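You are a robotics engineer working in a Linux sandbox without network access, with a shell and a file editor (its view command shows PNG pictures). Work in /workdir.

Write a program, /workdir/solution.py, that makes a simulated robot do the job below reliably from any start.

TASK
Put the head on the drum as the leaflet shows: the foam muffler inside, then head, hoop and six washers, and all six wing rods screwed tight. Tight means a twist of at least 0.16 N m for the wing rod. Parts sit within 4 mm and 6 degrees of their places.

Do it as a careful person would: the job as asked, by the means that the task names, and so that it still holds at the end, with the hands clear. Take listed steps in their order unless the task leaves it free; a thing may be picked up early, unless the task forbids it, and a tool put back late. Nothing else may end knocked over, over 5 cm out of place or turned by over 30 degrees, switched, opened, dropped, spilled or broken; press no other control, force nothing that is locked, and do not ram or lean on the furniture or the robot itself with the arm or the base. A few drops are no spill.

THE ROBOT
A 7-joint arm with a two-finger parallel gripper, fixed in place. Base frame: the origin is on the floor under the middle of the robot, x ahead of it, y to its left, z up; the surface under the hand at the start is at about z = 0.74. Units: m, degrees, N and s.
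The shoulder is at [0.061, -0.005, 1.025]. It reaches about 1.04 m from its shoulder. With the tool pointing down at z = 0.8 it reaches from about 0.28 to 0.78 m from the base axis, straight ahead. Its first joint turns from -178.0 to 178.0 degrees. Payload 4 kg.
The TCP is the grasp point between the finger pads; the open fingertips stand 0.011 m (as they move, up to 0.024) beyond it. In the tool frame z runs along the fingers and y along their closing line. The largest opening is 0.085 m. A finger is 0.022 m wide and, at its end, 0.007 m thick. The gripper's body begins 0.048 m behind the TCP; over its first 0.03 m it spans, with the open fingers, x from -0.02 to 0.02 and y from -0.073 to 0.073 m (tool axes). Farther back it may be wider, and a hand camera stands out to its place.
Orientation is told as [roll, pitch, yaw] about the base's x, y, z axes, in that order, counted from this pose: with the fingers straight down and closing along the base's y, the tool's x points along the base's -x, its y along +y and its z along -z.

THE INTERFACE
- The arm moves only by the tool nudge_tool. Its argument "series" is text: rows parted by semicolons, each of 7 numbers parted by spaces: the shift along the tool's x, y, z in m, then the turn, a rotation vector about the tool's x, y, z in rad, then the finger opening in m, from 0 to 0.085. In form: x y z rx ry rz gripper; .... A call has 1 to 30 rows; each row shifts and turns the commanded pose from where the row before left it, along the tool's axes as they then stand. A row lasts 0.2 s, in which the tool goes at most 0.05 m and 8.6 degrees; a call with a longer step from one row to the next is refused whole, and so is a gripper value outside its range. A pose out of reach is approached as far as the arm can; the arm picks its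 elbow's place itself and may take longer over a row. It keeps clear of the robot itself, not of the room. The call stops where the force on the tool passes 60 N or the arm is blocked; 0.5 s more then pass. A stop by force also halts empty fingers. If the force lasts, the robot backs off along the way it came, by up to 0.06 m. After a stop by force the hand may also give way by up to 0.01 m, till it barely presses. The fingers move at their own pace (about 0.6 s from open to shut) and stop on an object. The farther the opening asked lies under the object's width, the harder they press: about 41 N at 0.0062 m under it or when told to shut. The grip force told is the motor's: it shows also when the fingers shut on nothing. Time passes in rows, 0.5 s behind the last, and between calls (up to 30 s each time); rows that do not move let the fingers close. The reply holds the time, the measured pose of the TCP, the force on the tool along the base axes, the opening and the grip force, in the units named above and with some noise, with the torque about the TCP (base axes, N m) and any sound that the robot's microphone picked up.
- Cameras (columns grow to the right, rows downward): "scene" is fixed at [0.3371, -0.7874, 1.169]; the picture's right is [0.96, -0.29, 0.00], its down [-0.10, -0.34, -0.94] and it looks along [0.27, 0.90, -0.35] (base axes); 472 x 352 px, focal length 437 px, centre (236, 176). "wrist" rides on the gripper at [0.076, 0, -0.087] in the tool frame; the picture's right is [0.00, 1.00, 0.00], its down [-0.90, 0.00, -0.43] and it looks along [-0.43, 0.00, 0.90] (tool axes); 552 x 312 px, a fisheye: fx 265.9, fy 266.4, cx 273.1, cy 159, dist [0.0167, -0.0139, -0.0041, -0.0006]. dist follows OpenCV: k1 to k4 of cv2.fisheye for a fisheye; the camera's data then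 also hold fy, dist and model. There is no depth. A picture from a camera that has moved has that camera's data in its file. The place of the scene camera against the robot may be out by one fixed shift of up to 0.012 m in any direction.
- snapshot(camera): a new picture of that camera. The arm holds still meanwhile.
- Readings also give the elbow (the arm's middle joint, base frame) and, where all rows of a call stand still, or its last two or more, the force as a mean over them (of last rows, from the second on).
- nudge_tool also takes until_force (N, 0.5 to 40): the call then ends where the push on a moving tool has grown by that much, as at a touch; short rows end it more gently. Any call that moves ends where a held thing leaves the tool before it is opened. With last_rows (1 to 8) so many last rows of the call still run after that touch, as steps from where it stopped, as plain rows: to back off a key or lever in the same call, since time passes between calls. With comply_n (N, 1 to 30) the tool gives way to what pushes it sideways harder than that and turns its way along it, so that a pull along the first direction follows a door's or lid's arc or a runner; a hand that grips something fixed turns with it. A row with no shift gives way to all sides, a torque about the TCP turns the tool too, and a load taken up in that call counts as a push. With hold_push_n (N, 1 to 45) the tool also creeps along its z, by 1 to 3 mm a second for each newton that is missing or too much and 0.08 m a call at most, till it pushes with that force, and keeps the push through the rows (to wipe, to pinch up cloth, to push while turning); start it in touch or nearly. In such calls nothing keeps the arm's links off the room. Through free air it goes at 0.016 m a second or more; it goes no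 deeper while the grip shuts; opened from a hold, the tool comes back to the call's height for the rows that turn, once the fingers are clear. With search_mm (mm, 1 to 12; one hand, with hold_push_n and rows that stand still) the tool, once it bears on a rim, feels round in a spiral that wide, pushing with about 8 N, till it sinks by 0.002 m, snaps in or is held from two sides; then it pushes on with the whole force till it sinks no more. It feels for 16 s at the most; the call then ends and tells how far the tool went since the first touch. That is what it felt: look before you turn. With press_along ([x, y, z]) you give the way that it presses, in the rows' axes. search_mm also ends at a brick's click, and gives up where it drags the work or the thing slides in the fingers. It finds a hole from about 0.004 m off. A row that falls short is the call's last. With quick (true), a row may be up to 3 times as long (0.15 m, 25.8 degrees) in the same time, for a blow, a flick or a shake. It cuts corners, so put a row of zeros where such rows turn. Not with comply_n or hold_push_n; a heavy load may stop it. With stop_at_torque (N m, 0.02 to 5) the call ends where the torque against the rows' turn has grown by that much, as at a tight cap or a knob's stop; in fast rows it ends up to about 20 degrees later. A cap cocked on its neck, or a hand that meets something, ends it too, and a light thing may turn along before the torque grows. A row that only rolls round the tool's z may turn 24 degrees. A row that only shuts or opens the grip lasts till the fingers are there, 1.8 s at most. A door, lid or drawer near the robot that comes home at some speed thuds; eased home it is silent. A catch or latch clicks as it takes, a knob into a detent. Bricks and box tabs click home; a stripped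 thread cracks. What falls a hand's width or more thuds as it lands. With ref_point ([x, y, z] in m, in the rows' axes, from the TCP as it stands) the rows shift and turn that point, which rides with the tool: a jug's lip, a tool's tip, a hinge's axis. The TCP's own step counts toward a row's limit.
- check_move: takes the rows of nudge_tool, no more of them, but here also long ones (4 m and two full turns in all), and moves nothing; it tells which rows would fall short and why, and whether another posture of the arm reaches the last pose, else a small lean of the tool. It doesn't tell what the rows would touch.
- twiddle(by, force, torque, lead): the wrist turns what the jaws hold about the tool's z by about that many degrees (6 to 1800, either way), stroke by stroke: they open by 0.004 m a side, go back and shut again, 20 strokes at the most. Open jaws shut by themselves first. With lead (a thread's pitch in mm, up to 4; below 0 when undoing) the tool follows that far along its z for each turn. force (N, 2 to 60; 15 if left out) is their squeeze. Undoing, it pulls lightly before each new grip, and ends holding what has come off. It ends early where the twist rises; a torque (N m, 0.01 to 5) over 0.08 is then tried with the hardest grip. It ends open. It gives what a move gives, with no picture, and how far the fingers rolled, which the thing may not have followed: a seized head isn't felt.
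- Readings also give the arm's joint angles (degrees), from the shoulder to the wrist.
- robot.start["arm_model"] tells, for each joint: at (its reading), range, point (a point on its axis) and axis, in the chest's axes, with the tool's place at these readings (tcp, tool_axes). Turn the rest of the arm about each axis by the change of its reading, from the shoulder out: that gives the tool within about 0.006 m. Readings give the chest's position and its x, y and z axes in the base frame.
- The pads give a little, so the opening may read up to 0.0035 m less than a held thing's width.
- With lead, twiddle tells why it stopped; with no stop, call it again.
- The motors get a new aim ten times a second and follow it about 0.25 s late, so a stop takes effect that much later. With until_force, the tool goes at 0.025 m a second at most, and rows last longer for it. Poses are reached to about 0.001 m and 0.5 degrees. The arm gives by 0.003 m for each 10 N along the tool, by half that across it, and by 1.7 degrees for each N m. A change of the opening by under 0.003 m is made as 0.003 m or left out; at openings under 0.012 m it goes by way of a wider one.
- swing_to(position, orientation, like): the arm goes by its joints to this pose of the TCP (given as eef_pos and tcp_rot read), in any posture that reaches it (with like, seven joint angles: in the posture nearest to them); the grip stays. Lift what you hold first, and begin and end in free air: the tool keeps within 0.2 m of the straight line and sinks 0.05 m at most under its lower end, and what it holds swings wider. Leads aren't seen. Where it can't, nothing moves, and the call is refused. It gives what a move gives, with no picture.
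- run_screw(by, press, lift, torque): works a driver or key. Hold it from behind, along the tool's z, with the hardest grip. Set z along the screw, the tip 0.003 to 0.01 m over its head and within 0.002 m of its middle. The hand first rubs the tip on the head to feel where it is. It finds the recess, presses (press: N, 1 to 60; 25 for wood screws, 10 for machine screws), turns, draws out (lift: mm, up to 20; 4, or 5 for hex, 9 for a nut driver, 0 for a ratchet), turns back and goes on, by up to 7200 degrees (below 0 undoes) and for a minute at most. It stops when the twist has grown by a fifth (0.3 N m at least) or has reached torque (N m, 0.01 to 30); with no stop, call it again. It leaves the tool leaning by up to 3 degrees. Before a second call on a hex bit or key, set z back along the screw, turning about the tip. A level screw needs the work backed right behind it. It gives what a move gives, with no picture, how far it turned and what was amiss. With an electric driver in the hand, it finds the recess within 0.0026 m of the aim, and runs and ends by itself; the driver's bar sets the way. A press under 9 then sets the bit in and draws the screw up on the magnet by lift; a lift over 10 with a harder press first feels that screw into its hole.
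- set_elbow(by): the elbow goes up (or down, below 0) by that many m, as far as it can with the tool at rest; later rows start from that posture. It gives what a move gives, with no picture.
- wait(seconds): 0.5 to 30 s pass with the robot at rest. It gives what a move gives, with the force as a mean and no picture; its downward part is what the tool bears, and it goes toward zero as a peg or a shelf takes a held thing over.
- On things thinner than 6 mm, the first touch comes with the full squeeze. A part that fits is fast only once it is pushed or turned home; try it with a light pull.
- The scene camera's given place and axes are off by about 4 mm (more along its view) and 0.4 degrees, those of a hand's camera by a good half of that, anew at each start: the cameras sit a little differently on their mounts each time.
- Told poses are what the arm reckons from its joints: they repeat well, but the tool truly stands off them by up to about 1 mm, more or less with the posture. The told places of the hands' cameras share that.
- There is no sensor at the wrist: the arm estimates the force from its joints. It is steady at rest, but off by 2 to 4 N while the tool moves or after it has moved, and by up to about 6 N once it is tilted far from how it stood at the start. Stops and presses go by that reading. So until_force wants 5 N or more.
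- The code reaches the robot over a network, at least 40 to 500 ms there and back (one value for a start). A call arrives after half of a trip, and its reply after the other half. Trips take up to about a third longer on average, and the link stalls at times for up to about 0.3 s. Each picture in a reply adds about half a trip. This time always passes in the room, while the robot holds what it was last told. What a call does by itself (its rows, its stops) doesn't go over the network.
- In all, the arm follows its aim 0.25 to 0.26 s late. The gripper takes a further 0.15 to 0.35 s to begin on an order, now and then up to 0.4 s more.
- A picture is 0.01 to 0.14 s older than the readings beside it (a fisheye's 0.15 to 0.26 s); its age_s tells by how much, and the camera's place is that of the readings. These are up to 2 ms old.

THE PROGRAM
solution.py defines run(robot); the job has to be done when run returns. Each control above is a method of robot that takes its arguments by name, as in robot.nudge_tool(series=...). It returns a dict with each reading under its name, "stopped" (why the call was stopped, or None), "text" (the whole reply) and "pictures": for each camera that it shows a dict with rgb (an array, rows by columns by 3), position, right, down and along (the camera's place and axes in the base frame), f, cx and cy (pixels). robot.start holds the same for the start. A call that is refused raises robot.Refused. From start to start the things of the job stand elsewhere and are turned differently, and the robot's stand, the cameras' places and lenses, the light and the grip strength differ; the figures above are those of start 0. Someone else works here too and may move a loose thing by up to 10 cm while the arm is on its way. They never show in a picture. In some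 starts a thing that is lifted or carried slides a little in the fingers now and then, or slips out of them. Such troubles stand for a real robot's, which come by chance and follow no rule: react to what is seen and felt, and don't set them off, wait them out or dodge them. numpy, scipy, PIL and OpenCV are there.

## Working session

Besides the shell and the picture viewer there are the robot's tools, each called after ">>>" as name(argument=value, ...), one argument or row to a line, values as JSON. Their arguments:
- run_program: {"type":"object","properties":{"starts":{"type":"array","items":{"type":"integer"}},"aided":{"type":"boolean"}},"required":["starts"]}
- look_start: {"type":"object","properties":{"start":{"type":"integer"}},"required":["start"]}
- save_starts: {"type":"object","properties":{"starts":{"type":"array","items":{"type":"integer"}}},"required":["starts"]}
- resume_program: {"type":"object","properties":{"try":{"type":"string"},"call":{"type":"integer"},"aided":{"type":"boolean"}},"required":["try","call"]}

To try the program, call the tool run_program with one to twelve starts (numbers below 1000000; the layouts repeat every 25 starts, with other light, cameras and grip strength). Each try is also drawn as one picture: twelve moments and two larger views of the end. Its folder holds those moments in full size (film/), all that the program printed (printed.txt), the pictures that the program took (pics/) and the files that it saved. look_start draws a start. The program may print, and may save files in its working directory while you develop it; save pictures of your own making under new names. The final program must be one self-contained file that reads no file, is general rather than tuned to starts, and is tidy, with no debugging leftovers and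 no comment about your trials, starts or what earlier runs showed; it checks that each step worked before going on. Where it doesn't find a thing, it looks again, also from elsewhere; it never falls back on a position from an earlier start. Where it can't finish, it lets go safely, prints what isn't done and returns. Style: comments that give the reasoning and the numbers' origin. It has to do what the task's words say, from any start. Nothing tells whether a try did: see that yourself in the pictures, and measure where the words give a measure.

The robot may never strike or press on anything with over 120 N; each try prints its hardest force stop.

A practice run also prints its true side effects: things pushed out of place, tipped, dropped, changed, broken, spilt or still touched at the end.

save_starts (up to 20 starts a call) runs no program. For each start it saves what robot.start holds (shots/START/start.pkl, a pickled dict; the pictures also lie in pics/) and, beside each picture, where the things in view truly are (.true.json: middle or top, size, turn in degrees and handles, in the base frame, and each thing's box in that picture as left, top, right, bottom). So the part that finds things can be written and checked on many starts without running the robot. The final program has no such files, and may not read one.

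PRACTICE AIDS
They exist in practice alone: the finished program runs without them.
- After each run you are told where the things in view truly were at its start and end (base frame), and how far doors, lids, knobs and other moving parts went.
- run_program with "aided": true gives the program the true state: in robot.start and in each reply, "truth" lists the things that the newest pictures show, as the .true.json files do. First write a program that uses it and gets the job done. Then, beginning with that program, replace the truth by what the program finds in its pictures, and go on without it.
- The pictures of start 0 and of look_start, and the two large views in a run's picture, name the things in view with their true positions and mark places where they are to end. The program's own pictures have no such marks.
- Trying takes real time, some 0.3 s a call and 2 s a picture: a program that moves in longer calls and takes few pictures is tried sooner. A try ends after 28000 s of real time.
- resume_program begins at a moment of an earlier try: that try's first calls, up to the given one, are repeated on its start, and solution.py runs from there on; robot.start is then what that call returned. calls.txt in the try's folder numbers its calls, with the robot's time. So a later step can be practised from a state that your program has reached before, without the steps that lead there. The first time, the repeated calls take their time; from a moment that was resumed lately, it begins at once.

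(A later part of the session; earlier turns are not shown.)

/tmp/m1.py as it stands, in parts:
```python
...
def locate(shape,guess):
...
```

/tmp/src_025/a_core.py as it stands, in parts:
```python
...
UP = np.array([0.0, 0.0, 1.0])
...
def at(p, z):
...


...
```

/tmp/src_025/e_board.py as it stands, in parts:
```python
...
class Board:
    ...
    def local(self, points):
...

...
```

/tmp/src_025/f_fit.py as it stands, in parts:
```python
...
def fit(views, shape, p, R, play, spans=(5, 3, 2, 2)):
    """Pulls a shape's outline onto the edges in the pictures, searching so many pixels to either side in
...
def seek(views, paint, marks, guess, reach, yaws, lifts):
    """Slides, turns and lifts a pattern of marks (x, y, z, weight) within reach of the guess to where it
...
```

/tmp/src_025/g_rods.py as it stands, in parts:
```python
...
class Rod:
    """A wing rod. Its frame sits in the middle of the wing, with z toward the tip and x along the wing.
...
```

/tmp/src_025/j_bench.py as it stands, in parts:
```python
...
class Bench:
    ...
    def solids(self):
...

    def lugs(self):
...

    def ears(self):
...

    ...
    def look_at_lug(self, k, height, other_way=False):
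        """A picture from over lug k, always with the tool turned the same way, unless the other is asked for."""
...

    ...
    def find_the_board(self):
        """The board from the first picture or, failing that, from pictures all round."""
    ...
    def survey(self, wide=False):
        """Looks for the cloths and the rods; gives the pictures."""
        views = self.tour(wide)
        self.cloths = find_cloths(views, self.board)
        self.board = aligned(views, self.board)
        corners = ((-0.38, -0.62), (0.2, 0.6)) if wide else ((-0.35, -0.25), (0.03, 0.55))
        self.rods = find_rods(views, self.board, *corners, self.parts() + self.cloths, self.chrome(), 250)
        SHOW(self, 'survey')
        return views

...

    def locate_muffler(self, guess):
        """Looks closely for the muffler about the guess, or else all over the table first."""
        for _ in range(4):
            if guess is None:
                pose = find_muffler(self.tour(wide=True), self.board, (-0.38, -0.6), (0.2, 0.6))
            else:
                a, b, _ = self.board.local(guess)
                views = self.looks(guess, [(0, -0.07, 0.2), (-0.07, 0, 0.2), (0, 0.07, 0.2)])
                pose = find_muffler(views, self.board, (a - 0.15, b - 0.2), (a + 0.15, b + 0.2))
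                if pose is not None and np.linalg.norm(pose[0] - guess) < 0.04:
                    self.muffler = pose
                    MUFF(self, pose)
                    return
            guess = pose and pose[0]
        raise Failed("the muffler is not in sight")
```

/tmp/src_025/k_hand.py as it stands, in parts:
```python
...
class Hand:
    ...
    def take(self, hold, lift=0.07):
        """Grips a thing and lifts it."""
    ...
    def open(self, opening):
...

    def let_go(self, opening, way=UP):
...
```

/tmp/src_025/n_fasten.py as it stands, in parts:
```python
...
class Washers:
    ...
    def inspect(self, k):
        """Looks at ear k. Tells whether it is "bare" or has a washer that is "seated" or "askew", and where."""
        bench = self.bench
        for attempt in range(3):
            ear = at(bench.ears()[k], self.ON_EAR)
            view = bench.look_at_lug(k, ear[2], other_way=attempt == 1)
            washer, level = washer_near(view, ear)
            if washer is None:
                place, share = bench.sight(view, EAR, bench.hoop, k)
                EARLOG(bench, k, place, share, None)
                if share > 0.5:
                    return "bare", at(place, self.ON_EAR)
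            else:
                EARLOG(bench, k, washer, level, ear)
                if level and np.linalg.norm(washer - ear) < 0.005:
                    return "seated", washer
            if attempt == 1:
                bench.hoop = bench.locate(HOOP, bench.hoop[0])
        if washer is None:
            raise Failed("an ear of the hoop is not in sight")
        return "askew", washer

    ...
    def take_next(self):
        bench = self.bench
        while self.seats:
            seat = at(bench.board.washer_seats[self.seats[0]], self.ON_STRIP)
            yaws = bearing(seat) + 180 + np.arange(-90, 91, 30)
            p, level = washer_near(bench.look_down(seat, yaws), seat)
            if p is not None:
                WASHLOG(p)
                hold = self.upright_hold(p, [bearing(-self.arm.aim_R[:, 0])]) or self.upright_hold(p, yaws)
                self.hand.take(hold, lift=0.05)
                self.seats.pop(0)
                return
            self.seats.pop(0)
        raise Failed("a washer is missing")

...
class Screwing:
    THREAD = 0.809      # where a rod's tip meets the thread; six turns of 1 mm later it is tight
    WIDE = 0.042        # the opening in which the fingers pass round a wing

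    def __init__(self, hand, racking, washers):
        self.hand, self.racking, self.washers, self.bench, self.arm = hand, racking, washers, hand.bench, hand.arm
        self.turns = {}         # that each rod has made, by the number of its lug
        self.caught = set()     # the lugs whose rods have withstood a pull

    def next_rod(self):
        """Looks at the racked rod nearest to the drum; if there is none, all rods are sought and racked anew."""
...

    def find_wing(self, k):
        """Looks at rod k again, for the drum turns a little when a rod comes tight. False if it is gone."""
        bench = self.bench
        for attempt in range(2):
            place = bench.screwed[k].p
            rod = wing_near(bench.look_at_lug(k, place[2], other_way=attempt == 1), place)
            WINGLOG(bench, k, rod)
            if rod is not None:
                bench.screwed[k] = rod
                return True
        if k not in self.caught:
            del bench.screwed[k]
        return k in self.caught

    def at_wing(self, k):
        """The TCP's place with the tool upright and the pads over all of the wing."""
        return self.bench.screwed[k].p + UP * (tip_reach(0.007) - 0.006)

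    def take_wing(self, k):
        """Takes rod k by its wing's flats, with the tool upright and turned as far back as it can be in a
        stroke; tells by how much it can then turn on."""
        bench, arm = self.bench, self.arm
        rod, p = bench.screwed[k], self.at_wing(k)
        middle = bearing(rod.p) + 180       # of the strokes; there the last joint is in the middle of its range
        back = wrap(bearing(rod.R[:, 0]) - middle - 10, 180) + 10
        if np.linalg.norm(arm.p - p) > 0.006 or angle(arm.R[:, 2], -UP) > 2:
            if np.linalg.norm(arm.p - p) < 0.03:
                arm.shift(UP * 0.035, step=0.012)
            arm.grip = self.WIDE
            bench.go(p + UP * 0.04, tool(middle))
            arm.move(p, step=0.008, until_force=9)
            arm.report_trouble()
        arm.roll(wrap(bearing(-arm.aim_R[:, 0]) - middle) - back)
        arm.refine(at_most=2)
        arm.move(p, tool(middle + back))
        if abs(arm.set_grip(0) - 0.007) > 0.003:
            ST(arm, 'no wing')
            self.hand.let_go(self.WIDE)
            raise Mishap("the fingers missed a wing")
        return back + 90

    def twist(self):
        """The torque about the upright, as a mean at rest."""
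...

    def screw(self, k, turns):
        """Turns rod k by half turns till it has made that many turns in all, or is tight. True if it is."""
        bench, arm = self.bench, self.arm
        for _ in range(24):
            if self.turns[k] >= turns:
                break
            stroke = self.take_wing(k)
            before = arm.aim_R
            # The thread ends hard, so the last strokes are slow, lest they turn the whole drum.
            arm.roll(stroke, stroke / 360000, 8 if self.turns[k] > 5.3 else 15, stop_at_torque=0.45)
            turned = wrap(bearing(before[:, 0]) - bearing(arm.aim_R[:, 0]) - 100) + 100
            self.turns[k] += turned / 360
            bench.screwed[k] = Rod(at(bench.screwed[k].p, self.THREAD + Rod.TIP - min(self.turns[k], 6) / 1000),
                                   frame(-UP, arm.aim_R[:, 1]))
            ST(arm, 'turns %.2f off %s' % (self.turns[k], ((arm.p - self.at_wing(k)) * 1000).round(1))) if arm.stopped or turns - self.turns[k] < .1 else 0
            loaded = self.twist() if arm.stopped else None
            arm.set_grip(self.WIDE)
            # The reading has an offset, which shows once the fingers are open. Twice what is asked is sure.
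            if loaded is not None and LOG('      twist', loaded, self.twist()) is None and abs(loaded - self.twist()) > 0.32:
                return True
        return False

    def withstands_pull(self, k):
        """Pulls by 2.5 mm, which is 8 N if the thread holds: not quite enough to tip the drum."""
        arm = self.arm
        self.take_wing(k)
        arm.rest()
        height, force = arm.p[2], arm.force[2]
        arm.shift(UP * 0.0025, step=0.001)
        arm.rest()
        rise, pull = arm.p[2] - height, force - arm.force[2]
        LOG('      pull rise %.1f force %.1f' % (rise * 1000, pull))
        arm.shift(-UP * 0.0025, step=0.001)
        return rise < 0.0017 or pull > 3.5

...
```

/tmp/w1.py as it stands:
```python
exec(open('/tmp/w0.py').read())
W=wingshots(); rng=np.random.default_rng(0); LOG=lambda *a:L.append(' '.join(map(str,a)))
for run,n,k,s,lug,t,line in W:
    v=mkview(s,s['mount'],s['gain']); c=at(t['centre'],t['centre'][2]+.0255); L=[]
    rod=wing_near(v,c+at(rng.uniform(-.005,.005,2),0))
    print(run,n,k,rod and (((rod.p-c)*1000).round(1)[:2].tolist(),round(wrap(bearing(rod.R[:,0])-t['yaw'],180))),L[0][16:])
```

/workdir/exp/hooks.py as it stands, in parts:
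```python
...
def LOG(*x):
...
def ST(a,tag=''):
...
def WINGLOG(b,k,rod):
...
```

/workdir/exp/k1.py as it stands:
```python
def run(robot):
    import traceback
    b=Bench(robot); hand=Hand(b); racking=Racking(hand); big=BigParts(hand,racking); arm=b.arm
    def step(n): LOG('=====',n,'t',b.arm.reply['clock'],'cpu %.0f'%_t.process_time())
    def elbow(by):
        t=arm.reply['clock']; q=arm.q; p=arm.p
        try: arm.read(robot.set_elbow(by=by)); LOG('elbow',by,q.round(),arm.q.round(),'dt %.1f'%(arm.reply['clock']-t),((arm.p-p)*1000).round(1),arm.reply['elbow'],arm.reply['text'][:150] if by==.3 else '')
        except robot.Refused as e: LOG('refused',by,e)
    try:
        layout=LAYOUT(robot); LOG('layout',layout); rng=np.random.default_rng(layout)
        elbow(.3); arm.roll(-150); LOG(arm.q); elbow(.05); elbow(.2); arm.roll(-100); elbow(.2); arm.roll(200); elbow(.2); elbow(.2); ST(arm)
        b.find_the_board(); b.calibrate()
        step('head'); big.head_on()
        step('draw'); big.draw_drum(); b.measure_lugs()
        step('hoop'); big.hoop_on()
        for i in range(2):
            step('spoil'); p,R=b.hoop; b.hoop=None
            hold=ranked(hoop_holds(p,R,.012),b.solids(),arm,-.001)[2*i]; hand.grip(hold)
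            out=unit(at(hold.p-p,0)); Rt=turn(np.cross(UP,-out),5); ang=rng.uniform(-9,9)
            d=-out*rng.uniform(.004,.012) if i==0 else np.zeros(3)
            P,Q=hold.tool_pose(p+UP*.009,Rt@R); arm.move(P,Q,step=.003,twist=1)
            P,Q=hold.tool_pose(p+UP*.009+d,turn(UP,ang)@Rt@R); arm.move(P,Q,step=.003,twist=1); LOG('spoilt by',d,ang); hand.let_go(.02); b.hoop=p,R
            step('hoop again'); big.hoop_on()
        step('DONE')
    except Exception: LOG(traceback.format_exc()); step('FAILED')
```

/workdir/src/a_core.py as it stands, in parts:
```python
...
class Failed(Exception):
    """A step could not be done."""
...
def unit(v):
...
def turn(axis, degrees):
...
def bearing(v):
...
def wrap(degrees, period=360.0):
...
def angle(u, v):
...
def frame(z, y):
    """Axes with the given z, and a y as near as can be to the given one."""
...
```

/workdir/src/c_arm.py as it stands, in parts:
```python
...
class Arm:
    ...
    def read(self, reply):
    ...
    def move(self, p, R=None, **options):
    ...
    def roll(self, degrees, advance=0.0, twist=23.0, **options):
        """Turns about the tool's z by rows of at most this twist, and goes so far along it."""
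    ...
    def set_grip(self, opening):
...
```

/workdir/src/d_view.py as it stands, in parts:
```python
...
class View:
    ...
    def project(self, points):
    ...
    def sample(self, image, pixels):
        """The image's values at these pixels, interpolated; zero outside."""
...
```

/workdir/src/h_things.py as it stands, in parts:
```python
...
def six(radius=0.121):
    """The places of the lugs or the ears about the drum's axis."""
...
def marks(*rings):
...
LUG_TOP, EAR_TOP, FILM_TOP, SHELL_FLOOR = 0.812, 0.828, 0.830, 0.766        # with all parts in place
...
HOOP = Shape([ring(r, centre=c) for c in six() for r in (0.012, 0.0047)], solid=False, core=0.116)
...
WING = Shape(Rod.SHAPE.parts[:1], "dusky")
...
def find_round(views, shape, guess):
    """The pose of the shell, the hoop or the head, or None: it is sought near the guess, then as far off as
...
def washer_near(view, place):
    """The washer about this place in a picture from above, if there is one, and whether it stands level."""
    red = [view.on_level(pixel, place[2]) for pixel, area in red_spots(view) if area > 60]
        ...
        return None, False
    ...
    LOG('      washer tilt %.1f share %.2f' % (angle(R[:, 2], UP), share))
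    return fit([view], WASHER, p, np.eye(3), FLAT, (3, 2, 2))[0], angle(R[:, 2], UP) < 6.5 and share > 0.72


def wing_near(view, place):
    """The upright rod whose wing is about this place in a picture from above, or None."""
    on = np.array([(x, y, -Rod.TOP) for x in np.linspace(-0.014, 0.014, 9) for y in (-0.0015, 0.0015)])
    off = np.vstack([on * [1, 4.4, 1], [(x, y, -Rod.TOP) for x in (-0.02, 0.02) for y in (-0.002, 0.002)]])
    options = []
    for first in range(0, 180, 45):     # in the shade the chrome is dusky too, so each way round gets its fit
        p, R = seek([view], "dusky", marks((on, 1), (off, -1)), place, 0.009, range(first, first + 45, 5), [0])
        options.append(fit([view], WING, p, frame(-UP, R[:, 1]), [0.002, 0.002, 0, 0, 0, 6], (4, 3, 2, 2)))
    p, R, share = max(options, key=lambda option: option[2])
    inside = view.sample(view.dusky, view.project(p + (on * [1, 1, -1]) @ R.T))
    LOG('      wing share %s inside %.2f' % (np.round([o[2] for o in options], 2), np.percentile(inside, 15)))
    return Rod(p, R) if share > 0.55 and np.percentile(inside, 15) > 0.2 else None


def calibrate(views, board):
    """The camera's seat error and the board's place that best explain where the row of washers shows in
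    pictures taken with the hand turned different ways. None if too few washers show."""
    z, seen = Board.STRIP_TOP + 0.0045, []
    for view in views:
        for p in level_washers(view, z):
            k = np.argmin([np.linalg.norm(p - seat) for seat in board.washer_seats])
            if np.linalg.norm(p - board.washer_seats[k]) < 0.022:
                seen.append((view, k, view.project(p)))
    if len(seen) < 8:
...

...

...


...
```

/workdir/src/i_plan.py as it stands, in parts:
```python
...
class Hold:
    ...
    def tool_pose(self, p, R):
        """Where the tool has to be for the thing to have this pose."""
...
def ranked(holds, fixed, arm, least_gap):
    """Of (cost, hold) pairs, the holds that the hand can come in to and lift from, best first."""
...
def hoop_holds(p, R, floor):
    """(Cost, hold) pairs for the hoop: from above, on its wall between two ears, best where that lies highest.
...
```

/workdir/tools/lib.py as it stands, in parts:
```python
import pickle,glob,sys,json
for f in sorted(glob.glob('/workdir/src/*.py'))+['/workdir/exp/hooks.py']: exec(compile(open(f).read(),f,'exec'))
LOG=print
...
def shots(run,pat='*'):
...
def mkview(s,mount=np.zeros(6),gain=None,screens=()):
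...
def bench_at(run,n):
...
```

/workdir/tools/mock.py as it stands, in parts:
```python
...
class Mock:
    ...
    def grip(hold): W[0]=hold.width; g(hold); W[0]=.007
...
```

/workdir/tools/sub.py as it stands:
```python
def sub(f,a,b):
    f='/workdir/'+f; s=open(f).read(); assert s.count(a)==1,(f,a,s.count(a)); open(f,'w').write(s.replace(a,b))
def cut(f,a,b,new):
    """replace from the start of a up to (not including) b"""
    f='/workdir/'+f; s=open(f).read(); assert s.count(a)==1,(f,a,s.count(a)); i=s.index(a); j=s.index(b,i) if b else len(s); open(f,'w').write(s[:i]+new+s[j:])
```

```bash
cd /workdir && python3 - <<'EOF'
exec(open('tools/sub.py').read())
sub('src/h_things.py','''        options.append(fit([view], WING, p, frame(-UP, R[:, 1]), [0.002, 0.002, 0, 0, 0, 6], (4, 3, 2, 2)))
''','''        options += [fit([view], WING, p + R[:, 0] * along, frame(-UP, R[:, 1]), [0.002, 0.002, 0, 0, 0, 6], (4, 3, 2, 2))
                    for along in (-0.003, 0, 0.003)]
''')
sub('src/h_things.py',"LOG('      wing share %s inside %.2f' % (np.round([o[2] for o in options], 2), np.percentile(inside, 15)))","LOG('      wing share %.2f inside %.2f' % (share, np.percentile(inside, 15)))")
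sub('src/h_things.py',"share > 0.55 and np.percentile","share > 0.6 and np.percentile")
EOF
cat >> /tmp/w1.py <<'EOF'
print('--- no rod there')
import re
c=0
for run in ('024_start125','024_start140','024_start146'):
    for line in open('/workdir/runs/'+run+'/log.txt'):
        m=re.search(r'ear (\d) shot (\d+)',line)
        if not m: continue
        s=shots(run,'%03d'%int(m[2]))[0]; v=mkview(s,s['mount'],s['gain']); lug=s['shell'][0]+s['shell'][1]@six()[int(m[1])]; L=[]
        r=wing_near(v,at(lug,.865)); print('FALSE' if r else '',L[0][16:],end=';')
EOF
python3 /tmp/w1.py | awk '{printf "%s |", $0; if (NR%3==0) print ""}' | sed -E 's/ +/ /g; s/inside//g'
```

```text
125 119 3 ([-0.0, -1.1], 2) 0.77  0.50 |125 120 3 ([0.2, 0.1], 1) 0.73  0.43 |125 121 0 ([-0.6, -0.8], 1) 0.75  0.46 |
125 122 0 ([-0.3, -0.5], 0) 0.83  0.62 |125 123 2 ([-0.3, -1.4], 0) 0.84  0.55 |125 124 5 ([-1.9, 0.7], 2) 0.69  0.77 |
125 125 5 ([-0.4, 0.8], 0) 0.74  0.58 |125 126 1 ([-0.5, -1.0], -2) 0.79  0.45 |125 127 1 ([-0.3, -1.2], 0) 0.75  0.58 |
125 128 4 ([-0.4, -0.5], -1) 0.84  0.60 |125 129 3 ([-0.1, -0.6], 0) 0.81  0.49 |125 130 0 ([-1.2, -1.1], -2) 0.62  0.52 |
125 131 0 None 0.57  0.62 |130 250 3 ([1.0, -1.3], 0) 0.76  0.45 |130 251 3 ([1.5, -0.6], 1) 0.80  0.39 |
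130 252 0 ([1.3, -0.8], 1) 0.70  0.36 |130 253 0 ([1.4, -0.7], 1) 0.62  0.48 |130 254 2 ([1.7, -0.6], 1) 0.78  0.49 |
131 116 3 ([0.7, 0.4], 0) 0.72  0.47 |131 117 3 ([1.3, 0.0], 0) 0.75  0.53 |131 118 3 ([-0.1, 1.0], 0) 0.77  0.43 |
131 119 3 ([0.7, 0.4], 0) 0.79  0.51 |131 120 3 ([-0.3, 0.7], 0) 0.83  0.40 |131 121 3 ([1.0, 0.6], 0) 0.82  0.49 |
131 122 3 ([-0.5, 0.6], 0) 0.81  0.42 |131 123 3 ([0.8, 0.1], 0) 0.82  0.49 |140 115 3 ([0.1, -0.7], 0) 0.73  0.45 |
140 116 0 ([0.1, -0.0], 2) 0.70  0.55 |140 117 0 ([0.6, 0.3], 0) 0.80  0.66 |140 118 2 ([0.5, -0.1], 1) 0.80  0.60 |
140 119 5 None 0.58  0.86 |140 120 5 ([1.2, 0.4], 0) 0.86  0.75 |140 121 1 ([1.0, -0.9], -2) 0.74  0.55 |
140 122 4 ([1.3, -0.6], 0) 0.78  0.63 |140 123 3 ([1.3, 0.6], 0) 0.83  0.45 |140 124 0 ([0.8, -0.5], 2) 0.68  0.53 |
140 125 0 ([1.1, -0.7], -1) 0.83  0.60 |146 141 3 ([-0.3, -0.2], -1) 0.75  0.56 |146 142 3 ([0.5, 1.2], 0) 0.84  0.68 |
146 143 0 ([0.1, -2.9], 0) 0.68  0.55 |146 144 0 ([-0.3, -0.1], 1) 0.80  0.66 |146 145 2 ([0.2, 0.4], 2) 0.86  0.61 |
146 146 5 None 0.52  0.82 |146 147 1 ([0.5, -0.1], 2) 0.82  0.55 |146 148 4 ([0.2, -0.0], 0) 0.85  0.66 |
146 149 3 ([-0.2, -0.2], 0) 0.85  0.47 |146 150 3 ([-0.4, -0.2], 1) 0.81  0.61 |146 151 3 ([0.1, 0.3], 3) 0.84  0.66 |
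146 152 3 ([0.3, -0.0], 1) 0.85  0.63 |146 153 3 ([0.4, 0.4], 2) 0.77  0.68 |146 154 3 ([0.6, 0.3], 1) 0.78  0.65 |
146 155 3 ([-2.8, -1.3], 2) 0.83  0.65 |149 133 3 ([0.2, 0.1], 1) 0.88  0.50 |149 134 0 ([-0.5, 0.2], 5) 0.67  0.33 |
149 135 0 ([-0.5, -0.5], -1) 0.65  0.45 |149 136 2 ([-0.3, 0.5], 1) 0.83  0.47 |149 137 5 ([-0.6, 0.8], 4) 0.70  0.70 |
149 138 1 ([-1.3, -0.7], -3) 0.74  0.40 |149 139 1 ([0.1, -1.0], 1) 0.85  0.55 |149 140 4 ([-0.1, -0.8], -1) 0.77  0.62 |
149 141 3 ([-1.0, -0.6], 0) 0.85  0.48 |149 142 3 ([-0.2, -1.1], 1) 0.76  0.40 |149 143 3 ([-0.2, -0.8], 2) 0.85  0.50 |
149 144 3 ([0.2, -0.9], 2) 0.88  0.40 |149 145 3 ([-0.4, -0.4], 1) 0.87  0.48 |149 146 3 ([0.3, -1.3], 2) 0.77  0.40 |
149 147 3 ([-0.5, -0.6], 0) 0.88  0.47 |149 148 3 ([0.2, -1.2], 2) 0.82  0.38 |--- no rod there |
 0.42  0.04; 0.32  0.00;FALSE 0.64  0.27; 0.59  0.29; 0.36  0.00; 0.23  0.00; 0.32  0.00; 0.34  0.00; 0.40  0.33; 0.46  0.02; 0.42  0.61; 0.43  0.48; 0.33  0.00; 0.43  0.00; 0.22  0.00; 0.53  0.62; 0.44  0.17; 0.42  0.02; 0.51  0.04; 0.45  0.11; 0.32  0.41; 0.45  0.23; 0.28  0.00; 0.28  0.00; 0.32  0.00; 0.32  0.00; 0.32  0.24; 0.30  0.00; 0.53  0.63; 0.46  0.60; 0.24  0.00; 0.41  0.08; 0.31  0.00; 0.47  0.62; 0.43  0.49; 0.29  0.00; 0.42  0.43; 0.43  0.15; 0.43  0.54; 0.56  0.61; 0.25  0.00; 0.23  0.00; 0.38  0.01; 0.36  0.00; 0.31  0.30; 0.35  0.00; 0.39  0.62; 0.54  0.55; 0.31  0.00; 0.52  0.22; 0.26  0.00; 0.56  0.55; 0.43  0.14; 0.32  0.00; |
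```

```bash
cd /workdir && python3 - <<'EOF'
exec(open('tools/sub.py').read())
cut('src/h_things.py','def wing_near(','def calibrate','''def wing_near(view, place):
    """The upright rod whose wing is about this place in a picture from above, or None."""
    def points(lengths, widths):
        return np.array([(sx * x, sy * y, -Rod.TOP) for x in lengths for y in widths for sx in (-1, 1) for sy in (-1, 1)])

    def paint(p, R, points):
        return view.sample(view.dusky, view.project(p - points @ R.T))

    def merit(p, R, share):     # the ends are a small part of the outline, but tell where the rod's axis is
        return share + 0.5 * np.mean(paint(p, R, points([0.0145], [0.001])) - paint(p, R, points([0.018], [0.001])))

    on, off = points(np.linspace(0.002, 0.014, 4), [0.0015]), points(np.linspace(0.002, 0.014, 4), [0.0065])
    options = []
    for first in range(0, 180, 45):     # in the shade the chrome is dusky too, so each way round gets its fit
        p, R = seek([view], "dusky", marks((on, 1), (off, -1)), place, 0.009, range(first, first + 45, 5), [0])
        options += [fit([view], WING, p + R[:, 0] * along, frame(-UP, R[:, 1]), [0.002, 0.002, 0, 0, 0, 6], (4, 3, 2, 2))
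                    for along in (-0.005, -0.0025, 0, 0.0025, 0.005)]
    p, R, share = max(options, key=lambda option: merit(*option))
    LOG('      wing share %.2f merit %.2f inside %.2f' % (share, merit(p, R, share), np.percentile(paint(p, R, on), 15)))
    return Rod(p, R) if merit(p, R, share) > 0.8 and np.percentile(paint(p, R, on), 15) > 0.25 else None


''')
EOF
python3 /tmp/w1.py | awk '{printf "%s |", $0; if (NR%3==0) print ""}' | sed -E 's/ +/ /g; s/inside//g; s/merit//g'
```

```text
125 119 3 ([-0.1, -0.6], 2) 0.77  1.14  0.51 |125 120 3 ([0.2, -0.1], 1) 0.76  1.12  0.44 |125 121 0 ([-0.8, -0.2], 2) 0.76  1.10  0.45 |
125 122 0 ([-0.3, -0.5], 0) 0.83  1.18  0.63 |125 123 2 ([-0.3, -1.4], 0) 0.84  1.24  0.56 |125 124 5 ([-2.1, 0.7], 4) 0.69  1.00  0.77 |
125 125 5 ([-0.4, 0.8], 0) 0.74  1.00  0.58 |125 126 1 ([-0.5, -1.0], -2) 0.79  1.09  0.46 |125 127 1 ([-0.3, -1.2], 0) 0.75  1.05  0.57 |
125 128 4 ([-0.4, -0.4], 0) 0.84  1.16  0.62 |125 129 3 ([-0.2, -0.6], 0) 0.82  1.07  0.50 |125 130 0 ([-1.2, -1.1], -2) 0.62  0.97  0.51 |
125 131 0 ([-0.6, -0.9], -1) 0.57  0.84  0.62 |130 250 3 ([1.0, -1.3], 0) 0.76  0.96  0.46 |130 251 3 ([1.1, -0.3], 1) 0.84  1.07  0.38 |
130 252 0 None 0.70  0.78  0.36 |130 253 0 ([0.5, -0.1], 1) 0.69  0.82  0.48 |130 254 2 ([1.7, -0.5], 1) 0.78  1.10  0.49 |
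131 116 3 ([0.7, 0.5], 1) 0.77  1.09  0.47 |131 117 3 ([1.3, 0.1], 0) 0.75  1.20  0.53 |131 118 3 ([-0.1, 1.0], 0) 0.77  1.05  0.43 |
131 119 3 ([0.2, -0.1], 0) 0.79  1.24  0.51 |131 120 3 ([-0.3, 0.5], 0) 0.82  1.11  0.40 |131 121 3 ([1.0, 0.6], 0) 0.82  1.18  0.49 |
131 122 3 ([-0.5, 0.6], 0) 0.81  1.10  0.43 |131 123 3 ([0.8, 0.1], 0) 0.82  1.25  0.50 |140 115 3 ([0.1, -0.7], 0) 0.73  1.02  0.45 |
140 116 0 ([0.1, -0.0], 2) 0.70  1.06  0.55 |140 117 0 ([0.5, 0.5], 0) 0.81  1.18  0.65 |140 118 2 ([0.5, -0.1], 1) 0.80  1.09  0.60 |
140 119 5 ([1.0, 0.7], -2) 0.59  0.88  0.87 |140 120 5 ([1.2, 0.4], 0) 0.86  1.22  0.75 |140 121 1 ([1.0, -0.9], -2) 0.74  1.03  0.57 |
140 122 4 ([1.2, 0.6], 0) 0.72  1.11  0.71 |140 123 3 ([1.3, 0.6], 0) 0.83  1.09  0.45 |140 124 0 ([0.8, -0.5], 2) 0.68  0.97  0.53 |
140 125 0 ([1.1, -0.5], -1) 0.87  1.10  0.60 |146 141 3 ([-0.3, -0.2], -1) 0.75  1.12  0.55 |146 142 3 ([0.6, 0.8], 0) 0.92  1.40  0.70 |
146 143 0 ([-0.7, -0.1], 0) 0.63  1.00  0.57 |146 144 0 ([-0.3, -0.1], 1) 0.80  1.17  0.67 |146 145 2 ([0.2, 0.4], 2) 0.86  1.14  0.61 |
146 146 5 ([1.4, 0.9], -8) 0.55  0.86  0.83 |146 147 1 ([0.5, -0.2], 2) 0.80  1.07  0.57 |146 148 4 ([0.1, 1.1], -2) 0.84  1.23  0.66 |
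146 149 3 ([-0.3, -0.2], 0) 0.82  1.11  0.48 |146 150 3 ([-0.3, -0.1], 1) 0.85  1.18  0.61 |146 151 3 ([0.6, 0.5], 3) 0.80  1.16  0.65 |
146 152 3 ([0.6, 0.2], 1) 0.81  1.21  0.62 |146 153 3 ([0.5, 0.4], 2) 0.80  1.12  0.67 |146 154 3 ([0.1, 0.2], 1) 0.77  1.18  0.66 |
146 155 3 ([0.2, 0.1], 2) 0.82  1.12  0.67 |149 133 3 ([0.2, 0.1], 1) 0.88  1.25  0.50 |149 134 0 ([-0.6, 0.1], 4) 0.65  0.82  0.32 |
149 135 0 None 0.62  0.69  0.33 |149 136 2 ([0.0, -0.7], 1) 0.81  1.15  0.47 |149 137 5 ([-0.6, 0.8], 4) 0.70  1.04  0.71 |
149 138 1 ([-1.3, -0.9], -2) 0.84  1.15  0.42 |149 139 1 ([0.1, -1.0], 1) 0.85  1.15  0.55 |149 140 4 ([0.1, -0.0], -1) 0.77  1.14  0.62 |
149 141 3 ([-1.0, -0.6], 0) 0.85  1.18  0.48 |149 142 3 ([-0.3, -1.0], 1) 0.76  1.08  0.40 |149 143 3 ([-0.2, -0.8], 2) 0.85  1.17  0.51 |
149 144 3 ([0.3, -1.0], 2) 0.87  1.24  0.40 |149 145 3 ([-0.2, -0.8], 1) 0.88  1.21  0.46 |149 146 3 ([0.1, -1.0], 2) 0.80  1.14  0.40 |
149 147 3 ([-0.5, -0.6], 0) 0.88  1.17  0.48 |149 148 3 ([0.2, -1.2], 2) 0.82  1.20  0.38 |--- no rod there |
 0.38  0.52  0.01; 0.34  0.40  0.00; 0.63  0.66  0.11; 0.62  0.66  0.42; 0.34  0.45  0.00; 0.22  0.29  0.00; 0.25  0.39  0.16; 0.32  0.43  0.00; 0.38  0.51  0.25; 0.47  0.47  0.01; 0.38  0.56  0.52; 0.31  0.50  0.22; 0.31  0.39  0.00; 0.38  0.47  0.00; 0.26  0.31  0.01; 0.58  0.70  0.62; 0.54  0.61  0.20; 0.39  0.49  0.00; 0.36  0.42  0.00; 0.45  0.61  0.13; 0.31  0.51  0.55; 0.45  0.49  0.26; 0.32  0.32  0.00; 0.28  0.39  0.00; 0.33  0.47  0.00; 0.31  0.38  0.00; 0.30  0.44  0.27; 0.19  0.37  0.00; 0.50  0.58  0.52; 0.38  0.52  0.54; 0.26  0.30  0.00; 0.44  0.47  0.08; 0.31  0.42  0.00; 0.53  0.73  0.46; 0.45  0.57  0.59; 0.29  0.42  0.00; 0.37  0.52  0.19; 0.44  0.51  0.13; 0.42  0.59  0.55; 0.70  0.80  0.71; 0.28  0.45  0.08; 0.26  0.40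  0.00; 0.29  0.40  0.01; 0.35  0.36  0.00; 0.30  0.49  0.00; 0.30  0.43  0.00; 0.38  0.59  0.64; 0.51  0.59  0.74; 0.37  0.38  0.00; 0.48  0.52  0.22; 0.29  0.43  0.00; 0.43  0.51  0.59; 0.45  0.58  0.67; 0.22  0.37  0.00; |
```

```bash
cd /workdir && for r in 146 149 125 140; do echo == $r; sed -n '/===== tighten/,$p' runs/024_start$r/log.txt | grep -E "turns|twist|=====|wing [0-9]" | sed -E 's/ +/ /g; s/\| p \[[^]]*\]//; s/err \[[^]]*\]//; s/q \[[^]]*\]//; s/STOP stopped in row ([0-9]+): (.{22}).*/STOP \1 \2/; s/array//g; s/np.float64//g' | cut -c1-150 | head -32; done
```

```text
== 146
===== tighten 3 t 2476.8 cpu 182
 wing 3 shot 141 None ('true', ([0.3, 2.4]), 0.839, 0) ('shell', [0.61, 0.159, 0.791], -85.0)
 wing 3 shot 142 moved [ 2.7 -2.8] 1 ('true', ([-2.4, 5.2]), 0.839, 0) ('shell', [0.61, 0.159, 0.791], -85.0)
 turns 5.97 off [0.2 0.2 0.7]   F [ 1.5 -0.8 0. ] op 0.0071 21.8  t 2598.0 STOP 11 the torque grew by the
 twist -0.16 0.04
 turns 6.01 off [-0. -0. -0.3]   F [ 0.3 0.4 -1. ] op 0.0081 21.2  t 2611.8 STOP 3 the torque grew by the
 twist 0.5 0.08
===== tighten 0 t 2622.4 cpu 183
 wing 0 shot 143 None ('true', ([2.6, 1.8]), 0.839, 0) ('shell', [0.612, 0.157, 0.791], -83.0)
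 wing 0 shot 144 moved [2.2 2.2] 2 ('true', ([ 0.4, -0.4]), 0.839, 0) ('shell', [0.612, 0.157, 0.791], -83.0)
 turns 6.01 off [-0.1 -0.1 0.9]   F [-0.5 -0.7 0.1] op 0.0081 21.8  t 2747.2 STOP 13 the torque grew by the
 twist 0.37 -0.06
===== tighten 2 t 2758.1 cpu 184
 wing 2 shot 145 moved [ 0.9 -3.2] 2 ('true', ([-0.1, -0.5]), 0.839, 0) ('shell', [0.613, 0.157, 0.791], -83.0)
 turns 6.02 off [-0.4 -0.2 0.1]   F [-0.7 -0.8 0.1] op 0.0087 21.4  t 2875.7 STOP 14 the torque grew by the
 twist 0.38 -0.18
===== tighten 5 t 2886.2 cpu 185
 wing 5 shot 146 moved [ 4.8 -0.1] 1 ('true', ([-0. , 0.1]), 0.839, 0) ('shell', [0.613, 0.157, 0.791], -83.0)
 turns 5.99 off [ 0.4 -0. 0.4]   F [-0.6 -0.2 -0.8] op 0.0071 21.8  t 2998.4 STOP 14 the torque grew by the
 twist -0.15 0.07
 turns 6.01 off [ 0.5 -0. -0.3]   F [-1.9 0.3 -0.4] op 0.0077 21.6  t 3011.6 STOP 3 the torque grew by the
 twist 0.44 0.03
===== tighten 1 t 3022.4 cpu 185
 wing 1 shot 147 moved [ 1.5 -3.5] 2 ('true', ([-1.8, 2.8]), 0.839, 0) ('shell', [0.613, 0.157, 0.791], -83.0)
 turns 6.01 off [-2.1 1. 1.3]   F [-0.1 2.2 -0.4] op 0.0081 21.2  t 3140.1 STOP 12 the torque grew by the
 twist 0.66 0.16
===== tighten 4 t 3150.6 cpu 185
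 wing 4 shot 148 moved [ 4.5 -2.7] 1 ('true', ([-0.3, 0.1]), 0.839, 0) ('shell', [0.613, 0.157, 0.791], -84.0)
 turns 6.01 off [-0.7 0.2 -0.2]   F [-0.2 -0.1 -0.3] op 0.0084 21.3  t 3260.5 STOP 11 the torque grew by the
 twist 0.49 0.02
===== check t 3271.0 cpu 186
 wing 3 shot 149 moved [2.8 2.7] 1 ('true', ([-2.3, -0.6]), 0.835, 0) ('shell', [0.613, 0.157, 0.791], -84.0)
== 149
===== tighten 3 t 2359.0 cpu 179
 wing 3 shot 133 moved [-1.7 -5.9] -4 ('true', ([-0.2, 5.1]), 0.839, 0) ('shell', [0.62, 0.012, 0.791], -89.0)
 turns 5.95 off [-0.5 -0.1 -0.4]   F [ 0.2 -1.8 -0.5] op 0.0072 21.6  t 2471.9 STOP 18 the torque grew by the
 twist 0.26 0.4
 turns 6.03 off [-0.7 0.1 -0.5]   F [-0.9 -2.1 -0.7] op 0.014 21.8  t 2486.2 STOP 5 the torque grew by the
 twist 0.69 0.23
===== tighten 0 t 2496.9 cpu 180
 wing 0 shot 134 None ('true', ([-1.8, -1.1]), 0.84, 0) ('shell', [0.62, 0.009, 0.791], -88.0)
 wing 0 shot 135 None ('true', ([-1.8, -1.1]), 0.84, 0) ('shell', [0.62, 0.009, 0.791], -88.0)
 turns 6.00 off [0.4 0.3 0.3]   F [ 0.4 -2.1 -0.9] op 0.0076 21.8  t 2635.5 STOP 9 the torque grew by the
 twist 0.64 0.22
===== tighten 2 t 2645.7 cpu 181
 wing 2 shot 136 moved [-3.4 -0.1] 4 ('true', ([ 1.3, -4.4]), 0.839, 0) ('shell', [0.621, 0.009, 0.791], -88.0)
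 turns 6.03 off [ 0.8 -1.4 0.1]   F [-2.1 -1. -0.4] op 0.01 22.0  t 2761.5 STOP 14 the torque grew by the
 twist 0.75 0.33
===== tighten 5 t 2771.8 cpu 181
 wing 5 shot 137 moved [-1. 0.5] 3 ('true', ([ 0.5, -0.6]), 0.839, 0) ('shell', [0.619, 0.012, 0.791], -89.0)
 turns 6.01 off [-0.1 -0.3 0.3]   F [-1. -2. -0.1] op 0.0076 22.3  t 2880.1 STOP 13 the torque grew by the
 twist 0.48 0.07
===== tighten 1 t 2890.7 cpu 182
 wing 1 shot 138 None ('true', ([-2.6, 0.7]), 0.839, 0) ('shell', [0.619, 0.012, 0.791], -89.0)
 wing 1 shot 139 moved [-2.6 -0.2] 1 ('true', ([-0.1, 0.9]), 0.839, 0) None
 turns 6.01 off [-0.6 0.2 0.7]   F [-1.1 -1.6 0.2] op 0.008 21.9  t 3011.8 STOP 13 the torque grew by the
 twist 0.58 0.09
===== tighten 4 t 3022.2 cpu 182
 wing 4 shot 140 moved [-1. 0.1] -1 ('true', ([-0.1, 0.2]), 0.839, 0) ('shell', [0.619, 0.012, 0.791], -89.0)
 turns 6.01 off [-0.7 0.2 0.3]   F [ 0.2 -0.9 -0.8] op 0.0092 22.1  t 3132.4 STOP 12 the torque grew by the
 twist 0.58 0.12
===== check t 3142.8 cpu 183
 wing 3 shot 141 None ('true', ([-1.2, 5.1]), 0.835, 0) ('shell', [0.619, 0.012, 0.791], -89.0)
 wing 3 shot 142 None ('true', ([-1.2, 5.1]), 0.835, 0) ('shell', [0.619, 0.012, 0.791], -89.0)
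 wing 3 shot 143 None ('true', ([-2.2, 5.1]), 0.835, 0) ('shell', [0.618, 0.012, 0.791], -89.0)
== 125
===== tighten 3 t 1780.6 cpu 155
 wing 3 shot 119 None ('true', ([-3.5, -1.7]), 0.839, 0) ('shell', [0.619, 0.056, 0.791], -87.0)
 wing 3 shot 120 None ('true', ([-3.5, -1.7]), 0.839, 0) ('shell', [0.619, 0.056, 0.791], -87.0)
 turns 6.00 off [-1.1 -0.7 0.2]   F [-1.6 -1.3 -0.2] op 0.0072 31.7  t 1885.6 STOP 13 the torque grew by the
 twist 0.43 0.1
 turns 6.05 off [-0.4 -0.4 0.4]   F [-0.9 -1.7 -0.3] op 0.0148 31.7  t 1896.3 STOP 4 the torque grew by the
 twist 0.79 0.14
===== tighten 0 t 1904.4 cpu 156
 wing 0 shot 121 None ('true', ([-2.2, -0.1]), 0.839, 0) ('shell', [0.62, 0.057, 0.791], -87.0)
 wing 0 shot 122 None ('true', ([-2.2, -0.1]), 0.839, 0) ('shell', [0.62, 0.057, 0.791], -87.0)
 turns 6.00 off [-1.2 -0.1 0.9]   F [-0.8 -1.2 0.1] op 0.0072 31.8  t 2016.9 STOP 3 the torque grew by the
 twist 0.45 0.07
===== tighten 2 t 2025.1 cpu 157
 wing 2 shot 123 moved [-0.8 2.7] 0 ('true', ([ 1.4, -2.4]), 0.839, 0) ('shell', [0.621, 0.057, 0.791], -87.0)
 turns 6.00 off [ 2.7 -1.4 0.2]   F [-0.2 -0.7 1.1] op 0.0072 31.7  t 2134.1 STOP 12 the torque grew by the
 twist 0.19 0.21
 turns 6.00 off [ 0.7 -2.1 0.3]   F [-1.5 -3.1 1.8] op 0.0072 31.4  t 2144.2 STOP 2 the torque grew by the
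 twist 0.59 0.12
===== tighten 5 t 2152.4 cpu 158
 wing 5 shot 124 None ('true', ([ 0.7, -0.3]), 0.84, 0) ('shell', [0.62, 0.057, 0.791], -87.0)
 wing 5 shot 125 moved [0.4 0.4] -1 ('true', ([ 0.4, -0.7]), 0.84, 0) ('shell', [0.62, 0.057, 0.791], -87.0)
 turns 6.00 off [0.2 0. 0.8]   F [-0.1 -1.2 1. ] op 0.0072 31.9  t 2271.1 STOP 9 the torque grew by the
 twist 0.57 0.15
===== tighten 1 t 2279.4 cpu 159
 wing 1 shot 126 None ('true', ([1.6, 1.7]), 0.839, 0) ('shell', [0.62, 0.057, 0.791], -87.0)
 wing 1 shot 127 None ('true', ([1.6, 1.7]), 0.839, 0) ('shell', [0.62, 0.057, 0.791], -87.0)
 turns 6.00 off [-0.8 1.6 -0.1]   F [-0.6 1. -0.1] op 0.0072 32.4  t 2380.8 STOP 13 the torque grew by the
 twist 0.42 0.13
 turns 6.00 off [-0.7 1.4 0.7]   F [-0.9 -1. 0.5] op 0.0072 31.4  t 2390.7 STOP 2 the torque grew by the
 twist 0.65 0.15
===== tighten 4 t 2398.9 cpu 160
 wing 4 shot 128 moved [0.1 0.3] -1 ('true', ([0.6, 1.5]), 0.839, 0) ('shell', [0.62, 0.057, 0.791], -87.0)
== 140
===== tighten 3 t 1803.8 cpu 172
 wing 3 shot 115 moved [ 3.1 -6.6] -4 ('true', ([-1.6, 7.3]), 0.839, 0) ('shell', [0.608, 0.153, 0.791], -84.0)
 turns 5.99 off [-0.3 0.3 0.4]   F [-1.8 -0.8 -1. ] op 0.0072 41.8  t 1905.0 STOP 15 the torque grew by the
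 twist 0.51 -0.09
===== tighten 0 t 1914.3 cpu 172
 wing 0 shot 116 None ('true', ([ 1.7, -0.3]), 0.839, 0) ('shell', [0.609, 0.15, 0.791], -83.0)
 wing 0 shot 117 moved [ 2.4 -0.3] 1 ('true', ([-0.7, -0. ]), 0.839, 0) ('shell', [0.609, 0.15, 0.791], -83.0)
 turns 6.00 off [0. 0.5 0.5]   F [-0.8 -2.1 -1.2] op 0.0072 41.6  t 2035.5 STOP 8 the torque grew by the
 twist 0.48 -0.3
===== tighten 2 t 2044.8 cpu 173
 wing 2 shot 118 moved [-1.1 -4.6] 3 ('true', ([ 0.1, -1.2]), 0.839, 0) ('shell', [0.609, 0.15, 0.791], -83.0)
 turns 5.98 off [ 1. -0.2 -0.1]   F [-1.8 -1.4 -0.1] op 0.0069 41.4  t 2150.6 STOP 11 the torque grew by the
 twist -0.39 -0.17
 turns 6.01 off [ 0.1 -0.4 0.3]   F [-0.5 -4.8 0.2] op 0.0072 42.0  t 2162.4 STOP 3 the torque grew by the
 twist 0.59 -0.18
===== tighten 5 t 2172.5 cpu 174
 wing 5 shot 119 None ('true', ([ 3.2, -1.6]), 0.839, 0) ('shell', [0.609, 0.15, 0.791], -83.0)
 wing 5 shot 120 moved [ 4.5 -1.5] 1 ('true', ([-1.2, -0.1]), 0.839, 0) ('shell', [0.609, 0.15, 0.791], -83.0)
 turns 6.00 off [ 0.1 -0.1 0.3]   F [ 0.8 -2.2 -1.7] op 0.0072 41.3  t 2285.4 STOP 10 the torque grew by the
 twist 0.19 -0.18
===== tighten 1 t 2294.5 cpu 175
 wing 1 shot 121 moved [-1.9 -2.7] 3 ('true', ([-1.3, 0.9]), 0.839, 0) ('shell', [0.609, 0.15, 0.791], -82.0)
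 turns 6.01 off [-0.2 -0. 0.4]   F [-0.6 -1.2 -1.5] op 0.0072 41.9  t 2395.3 STOP 13 the torque grew by the
 twist 0.43 -0.03
===== tighten 4 t 2404.6 cpu 176
 wing 4 shot 122 moved [ 3.5 -5.2] 1 ('true', ([-1.3, 0.8]), 0.839, 0) ('shell', [0.609, 0.15, 0.791], -83.0)
 turns 6.00 off [-0.7 0.8 0.2]   F [-1.1 -3.2 -1.9] op 0.0072 41.8  t 2504.0 STOP 12 the torque grew by the
 twist -0.03 -0.2
 turns 6.00 off [-0.5 0.6 0.1]   F [-2. -1.3 -0.1] op 0.0072 41.8  t 2514.9 STOP 2 the torque grew by the
 twist 0.33 -0.06
===== check t 2524.1 cpu 176
 wing 3 shot 123 moved [0. 0.9] -0 ('true', ([-0.7, -0.6]), 0.835, 0) ('shell', [0.609, 0.15, 0.791], -83.0)
```

```bash
cd /workdir && python3 - <<'EOF'
exec(open('tools/sub.py').read())
sub('src/h_things.py',"angle(R[:, 2], UP) < 6.5 and share > 0.72","angle(R[:, 2], UP) < 12 and share > 0.68")
sub('src/j_bench.py',"((-0.38, -0.62), (0.2, 0.6)) if wide","((-0.38, -0.62), (0.165, 0.6)) if wide")
sub('src/j_bench.py','''    def locate_muffler(''','''    def locate_drum(self):
        """Looks for the hoop on the drum anew. All that is in it has moved with it, and so has the shell if
        the move is more than the hoop's play."""
        old, was = self.hoop
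        p, R = self.hoop = self.locate(HOOP, old)
        spin = turn(UP, bearing(R[:, 0]) - bearing(was[:, 0]))

        def moved(point):
            return at(p, old[2]) + spin @ (point - old)

        self.washers = {k: moved(washer) for k, washer in self.washers.items()}
        self.screwed = {k: Rod(moved(rod.p), spin @ rod.R) for k, rod in self.screwed.items()}
        if len(self.screwed) > 1 or np.linalg.norm((self.ears() - self.lugs())[:, :2], axis=1).max() > 0.008:
            self.shell = at(p, LUG_TOP), spin @ self.shell[1]
            self.head = at(p, FILM_TOP), np.eye(3)

    def locate_muffler(''')
sub('src/n_fasten.py',"                bench.hoop = bench.locate(HOOP, bench.hoop[0])","                bench.locate_drum()")
cut('src/n_fasten.py','    def find_wing(','    def at_wing','''    def find_wing(self, k):
        """Looks at rod k again, for the drum shifts a little when a rod comes tight. False if it is gone."""
        bench = self.bench
        for attempt in range(3):
            if attempt == 2:
                bench.locate_drum()
            place = bench.screwed[k].p
            rod = wing_near(bench.look_at_lug(k, place[2], other_way=attempt == 1), place)
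            WINGLOG(bench, k, rod)
            if rod is not None:
                bench.screwed[k] = rod
                return True
        if k not in self.caught:
            del bench.screwed[k]
        return k in self.caught

''')
sub('src/n_fasten.py','''        if abs(arm.set_grip(0) - 0.007) > 0.003:
''','''        if not 0.004 < arm.set_grip(0) < (0.016 if self.turns[k] > 5.8 else 0.01):     # a tight wing may stay aslant
''')
cut('src/n_fasten.py','    def screw(','    def withstands_pull','''    def stroke(self, k):
        """Turns rod k by up to half a turn, and keeps hold of it. True if it met with resistance."""
        bench, arm = self.bench, self.arm
        left, resists = self.take_wing(k), False
        while left > 1 and not resists:
            # The thread ends hard. Lest the drum turn or the wing pry the fingers off, that is neared in slow steps.
            by, before = min(left, max((5.93 - self.turns[k]) * 360, 23)), arm.aim_R
            arm.roll(by, by / 360000, 15 if self.turns[k] + by / 360 < 5.94 else 6, stop_at_torque=0.35)
            self.turns[k] += (wrap(bearing(before[:, 0]) - bearing(arm.aim_R[:, 0]) - 100) + 100) / 360
            left, resists = left - by, arm.stopped or arm.opening > 0.0078
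        bench.screwed[k] = Rod(at(bench.screwed[k].p, self.THREAD + Rod.TIP - min(self.turns[k], 6) / 1000),
                               frame(-UP, arm.aim_R[:, 1]))
        return resists

    def screw(self, k, turns):
        """Turns rod k till it has made that many turns in all, or is tight. True if it is."""
        arm = self.arm
        for _ in range(24):
            if self.turns[k] >= turns:
                break
            loaded = self.twist() if self.stroke(k) else None
            ST(arm, 'turns %.2f off %s' % (self.turns[k], ((arm.p - self.at_wing(k)) * 1000).round(1))) if loaded is not None or turns - self.turns[k] < .1 else 0
            arm.set_grip(self.WIDE)
            # The reading has an offset, which shows once the fingers are open.
            if loaded is not None and TWIST(loaded, self.twist()) > self.TIGHT:
                return True
        return False

''')
sub('src/n_fasten.py','''    WIDE = 0.042 ''','''    TIGHT = 0.26        # N m: the 0.16 asked for, and several times the noise of the reading
    WIDE = 0.042 ''')
sub('src/n_fasten.py','''                self.hand.take(hold, lift=0.05)
''','''                if hold is None:
                    raise Failed("a washer can't be got at")
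                self.hand.take(hold, lift=0.05)
''')
open('exp/hooks.py','a').write('''def TWIST(a,b): LOG('      twist',a,b); return abs(a-b)
''')
cut('exp/k1.py',"        elbow(.3); arm.roll(-150)","        b.find_the_board()","")
cut('exp/k1.py',"            hold=ranked(hoop_holds(p,R,.012)","            step('hoop again')","""            hold=ranked(hoop_holds(p,R,FILM_TOP),b.solids(),arm,-.001)[2*i]; hand.grip(hold)
            out=unit(at(hold.p-p,0)); Rt=turn(np.cross(UP,-out),5); ang=rng.uniform(-9,9)
            d=-out*rng.uniform(.004,.012) if i==0 else np.zeros(3)
            P,Q=hold.tool_pose(p+UP*.009,Rt@R); arm.move(P,Q,step=.003,twist=1)
            P,Q=hold.tool_pose(p+UP*.009+d,turn(UP,ang)@Rt@R); arm.move(P,Q,step=.003,twist=1); LOG('spoilt by',d,ang); hand.let_go(.02); b.hoop=p,R
""")
sub('exp/k1.py',"import traceback","import traceback; LIMIT[0]=700")
EOF
cat > /tmp/t2.py <<'EOF'
exec(open('/workdir/tools/lib.py').read())
for run in ('024_start125','024_start140'):
    ss=shots(run)[-2:]; b,_=bench_at(run,len(glob.glob(f'/workdir/runs/{run}/shot_*.pkl'))); views=[mkview(s,s['mount'],s['gain'],b.board.solids) for s in ss]
    t=[t for s in ss for t in s['truth'] if 'hoop' in t['name']][0]; c=np.array(t['centre'])
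    p,R=find_round(views,HOOP,at(c,EAR_TOP)+[.005,-.004,0]); print((p-c)*1000,wrap(bearing(R[:,0])-t['yaw']-90,60),b.board.local(c),t['yaw'])
EOF
python3 /tmp/t2.py; python3 tools/lint.py 2>&1 | tail; tools/mk.sh k1; cd /tmp;  python3 /tmp/m1.py 5 r 2>&1 | sed -E 's/ +/ /g' | cut -c1-200 | grep -vE "pull|twist|drag" | tail -40
```

```text
   round 0.58 0.57 [0.7359 0.0652 0.8273] tilt 0.9
[-0.6421 -0.1121 -1.    ] 0.0320220476553601 [0.0282 0.0001 0.829 ] -28.0
   round 0.44 0.53 [0.6942 0.1649 0.8276] tilt 1.5
   round 0.44 0.53 [0.6942 0.1649 0.8276] tilt 1.5
   round 0.43 0.53 [0.6943 0.1649 0.8272] tilt 1.4
unused globals ['Screwing', 'Washers', 'minimize', 'run']
unused attrs [('Arm', 'direct'), ('Face', 'covered'), ('BigParts', 'muffler_in'), ('BigParts', 'push_drum_to'), ('Screwing', 'tighten')]
PLAN muffler ring lean 15 0.055
muffler 40.80000000000002
PLAN head az 51 dip 23 to 43
head 96.0000000000003
draw need 0.14
draw need 0.0
draw 131.50000000000034 [-0.1014 -0.0317 0.812 ]
hoop miss 292.0
PLAN hoop 0.007 False
hoop miss 0.0
hoop 168.89999999999958
washers 360.4999999999959
start 3 446.8999999999942 2.25
start 0 542.9999999999949 2.125
start 2 628.4000000000027 1.875
start 5 720.1000000000116 1.9166666666666665
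start 1 804.7000000000193 2.0
start 4 894.300000000028 1.9583333333333333
tight 3 977.8000000000353 5.945972508981902
tight 0 1060.5000000000425 5.945971661515649
tight 2 1153.3000000000507 5.906944583504453
tight 5 1246.8000000000593 5.932638890651113
tight 1 1329.9000000000665 5.945970932092232
tight 4 1416.8000000000745 5.944166555814139
done 1434.8000000000773 49.041896697Traceback (most recent call last):
  File "/tmp/t2.py", line 5, in <module>
    p,R=find_round(views,HOOP,at(c,EAR_TOP)+[.005,-.004,0]); print((p-c)*1000,wrap(bearing(R[:,0])-t['yaw']-90,60),b.board.local(c),t['yaw'])
    ^^^
TypeError: cannot unpack non-iterable NoneType object
```

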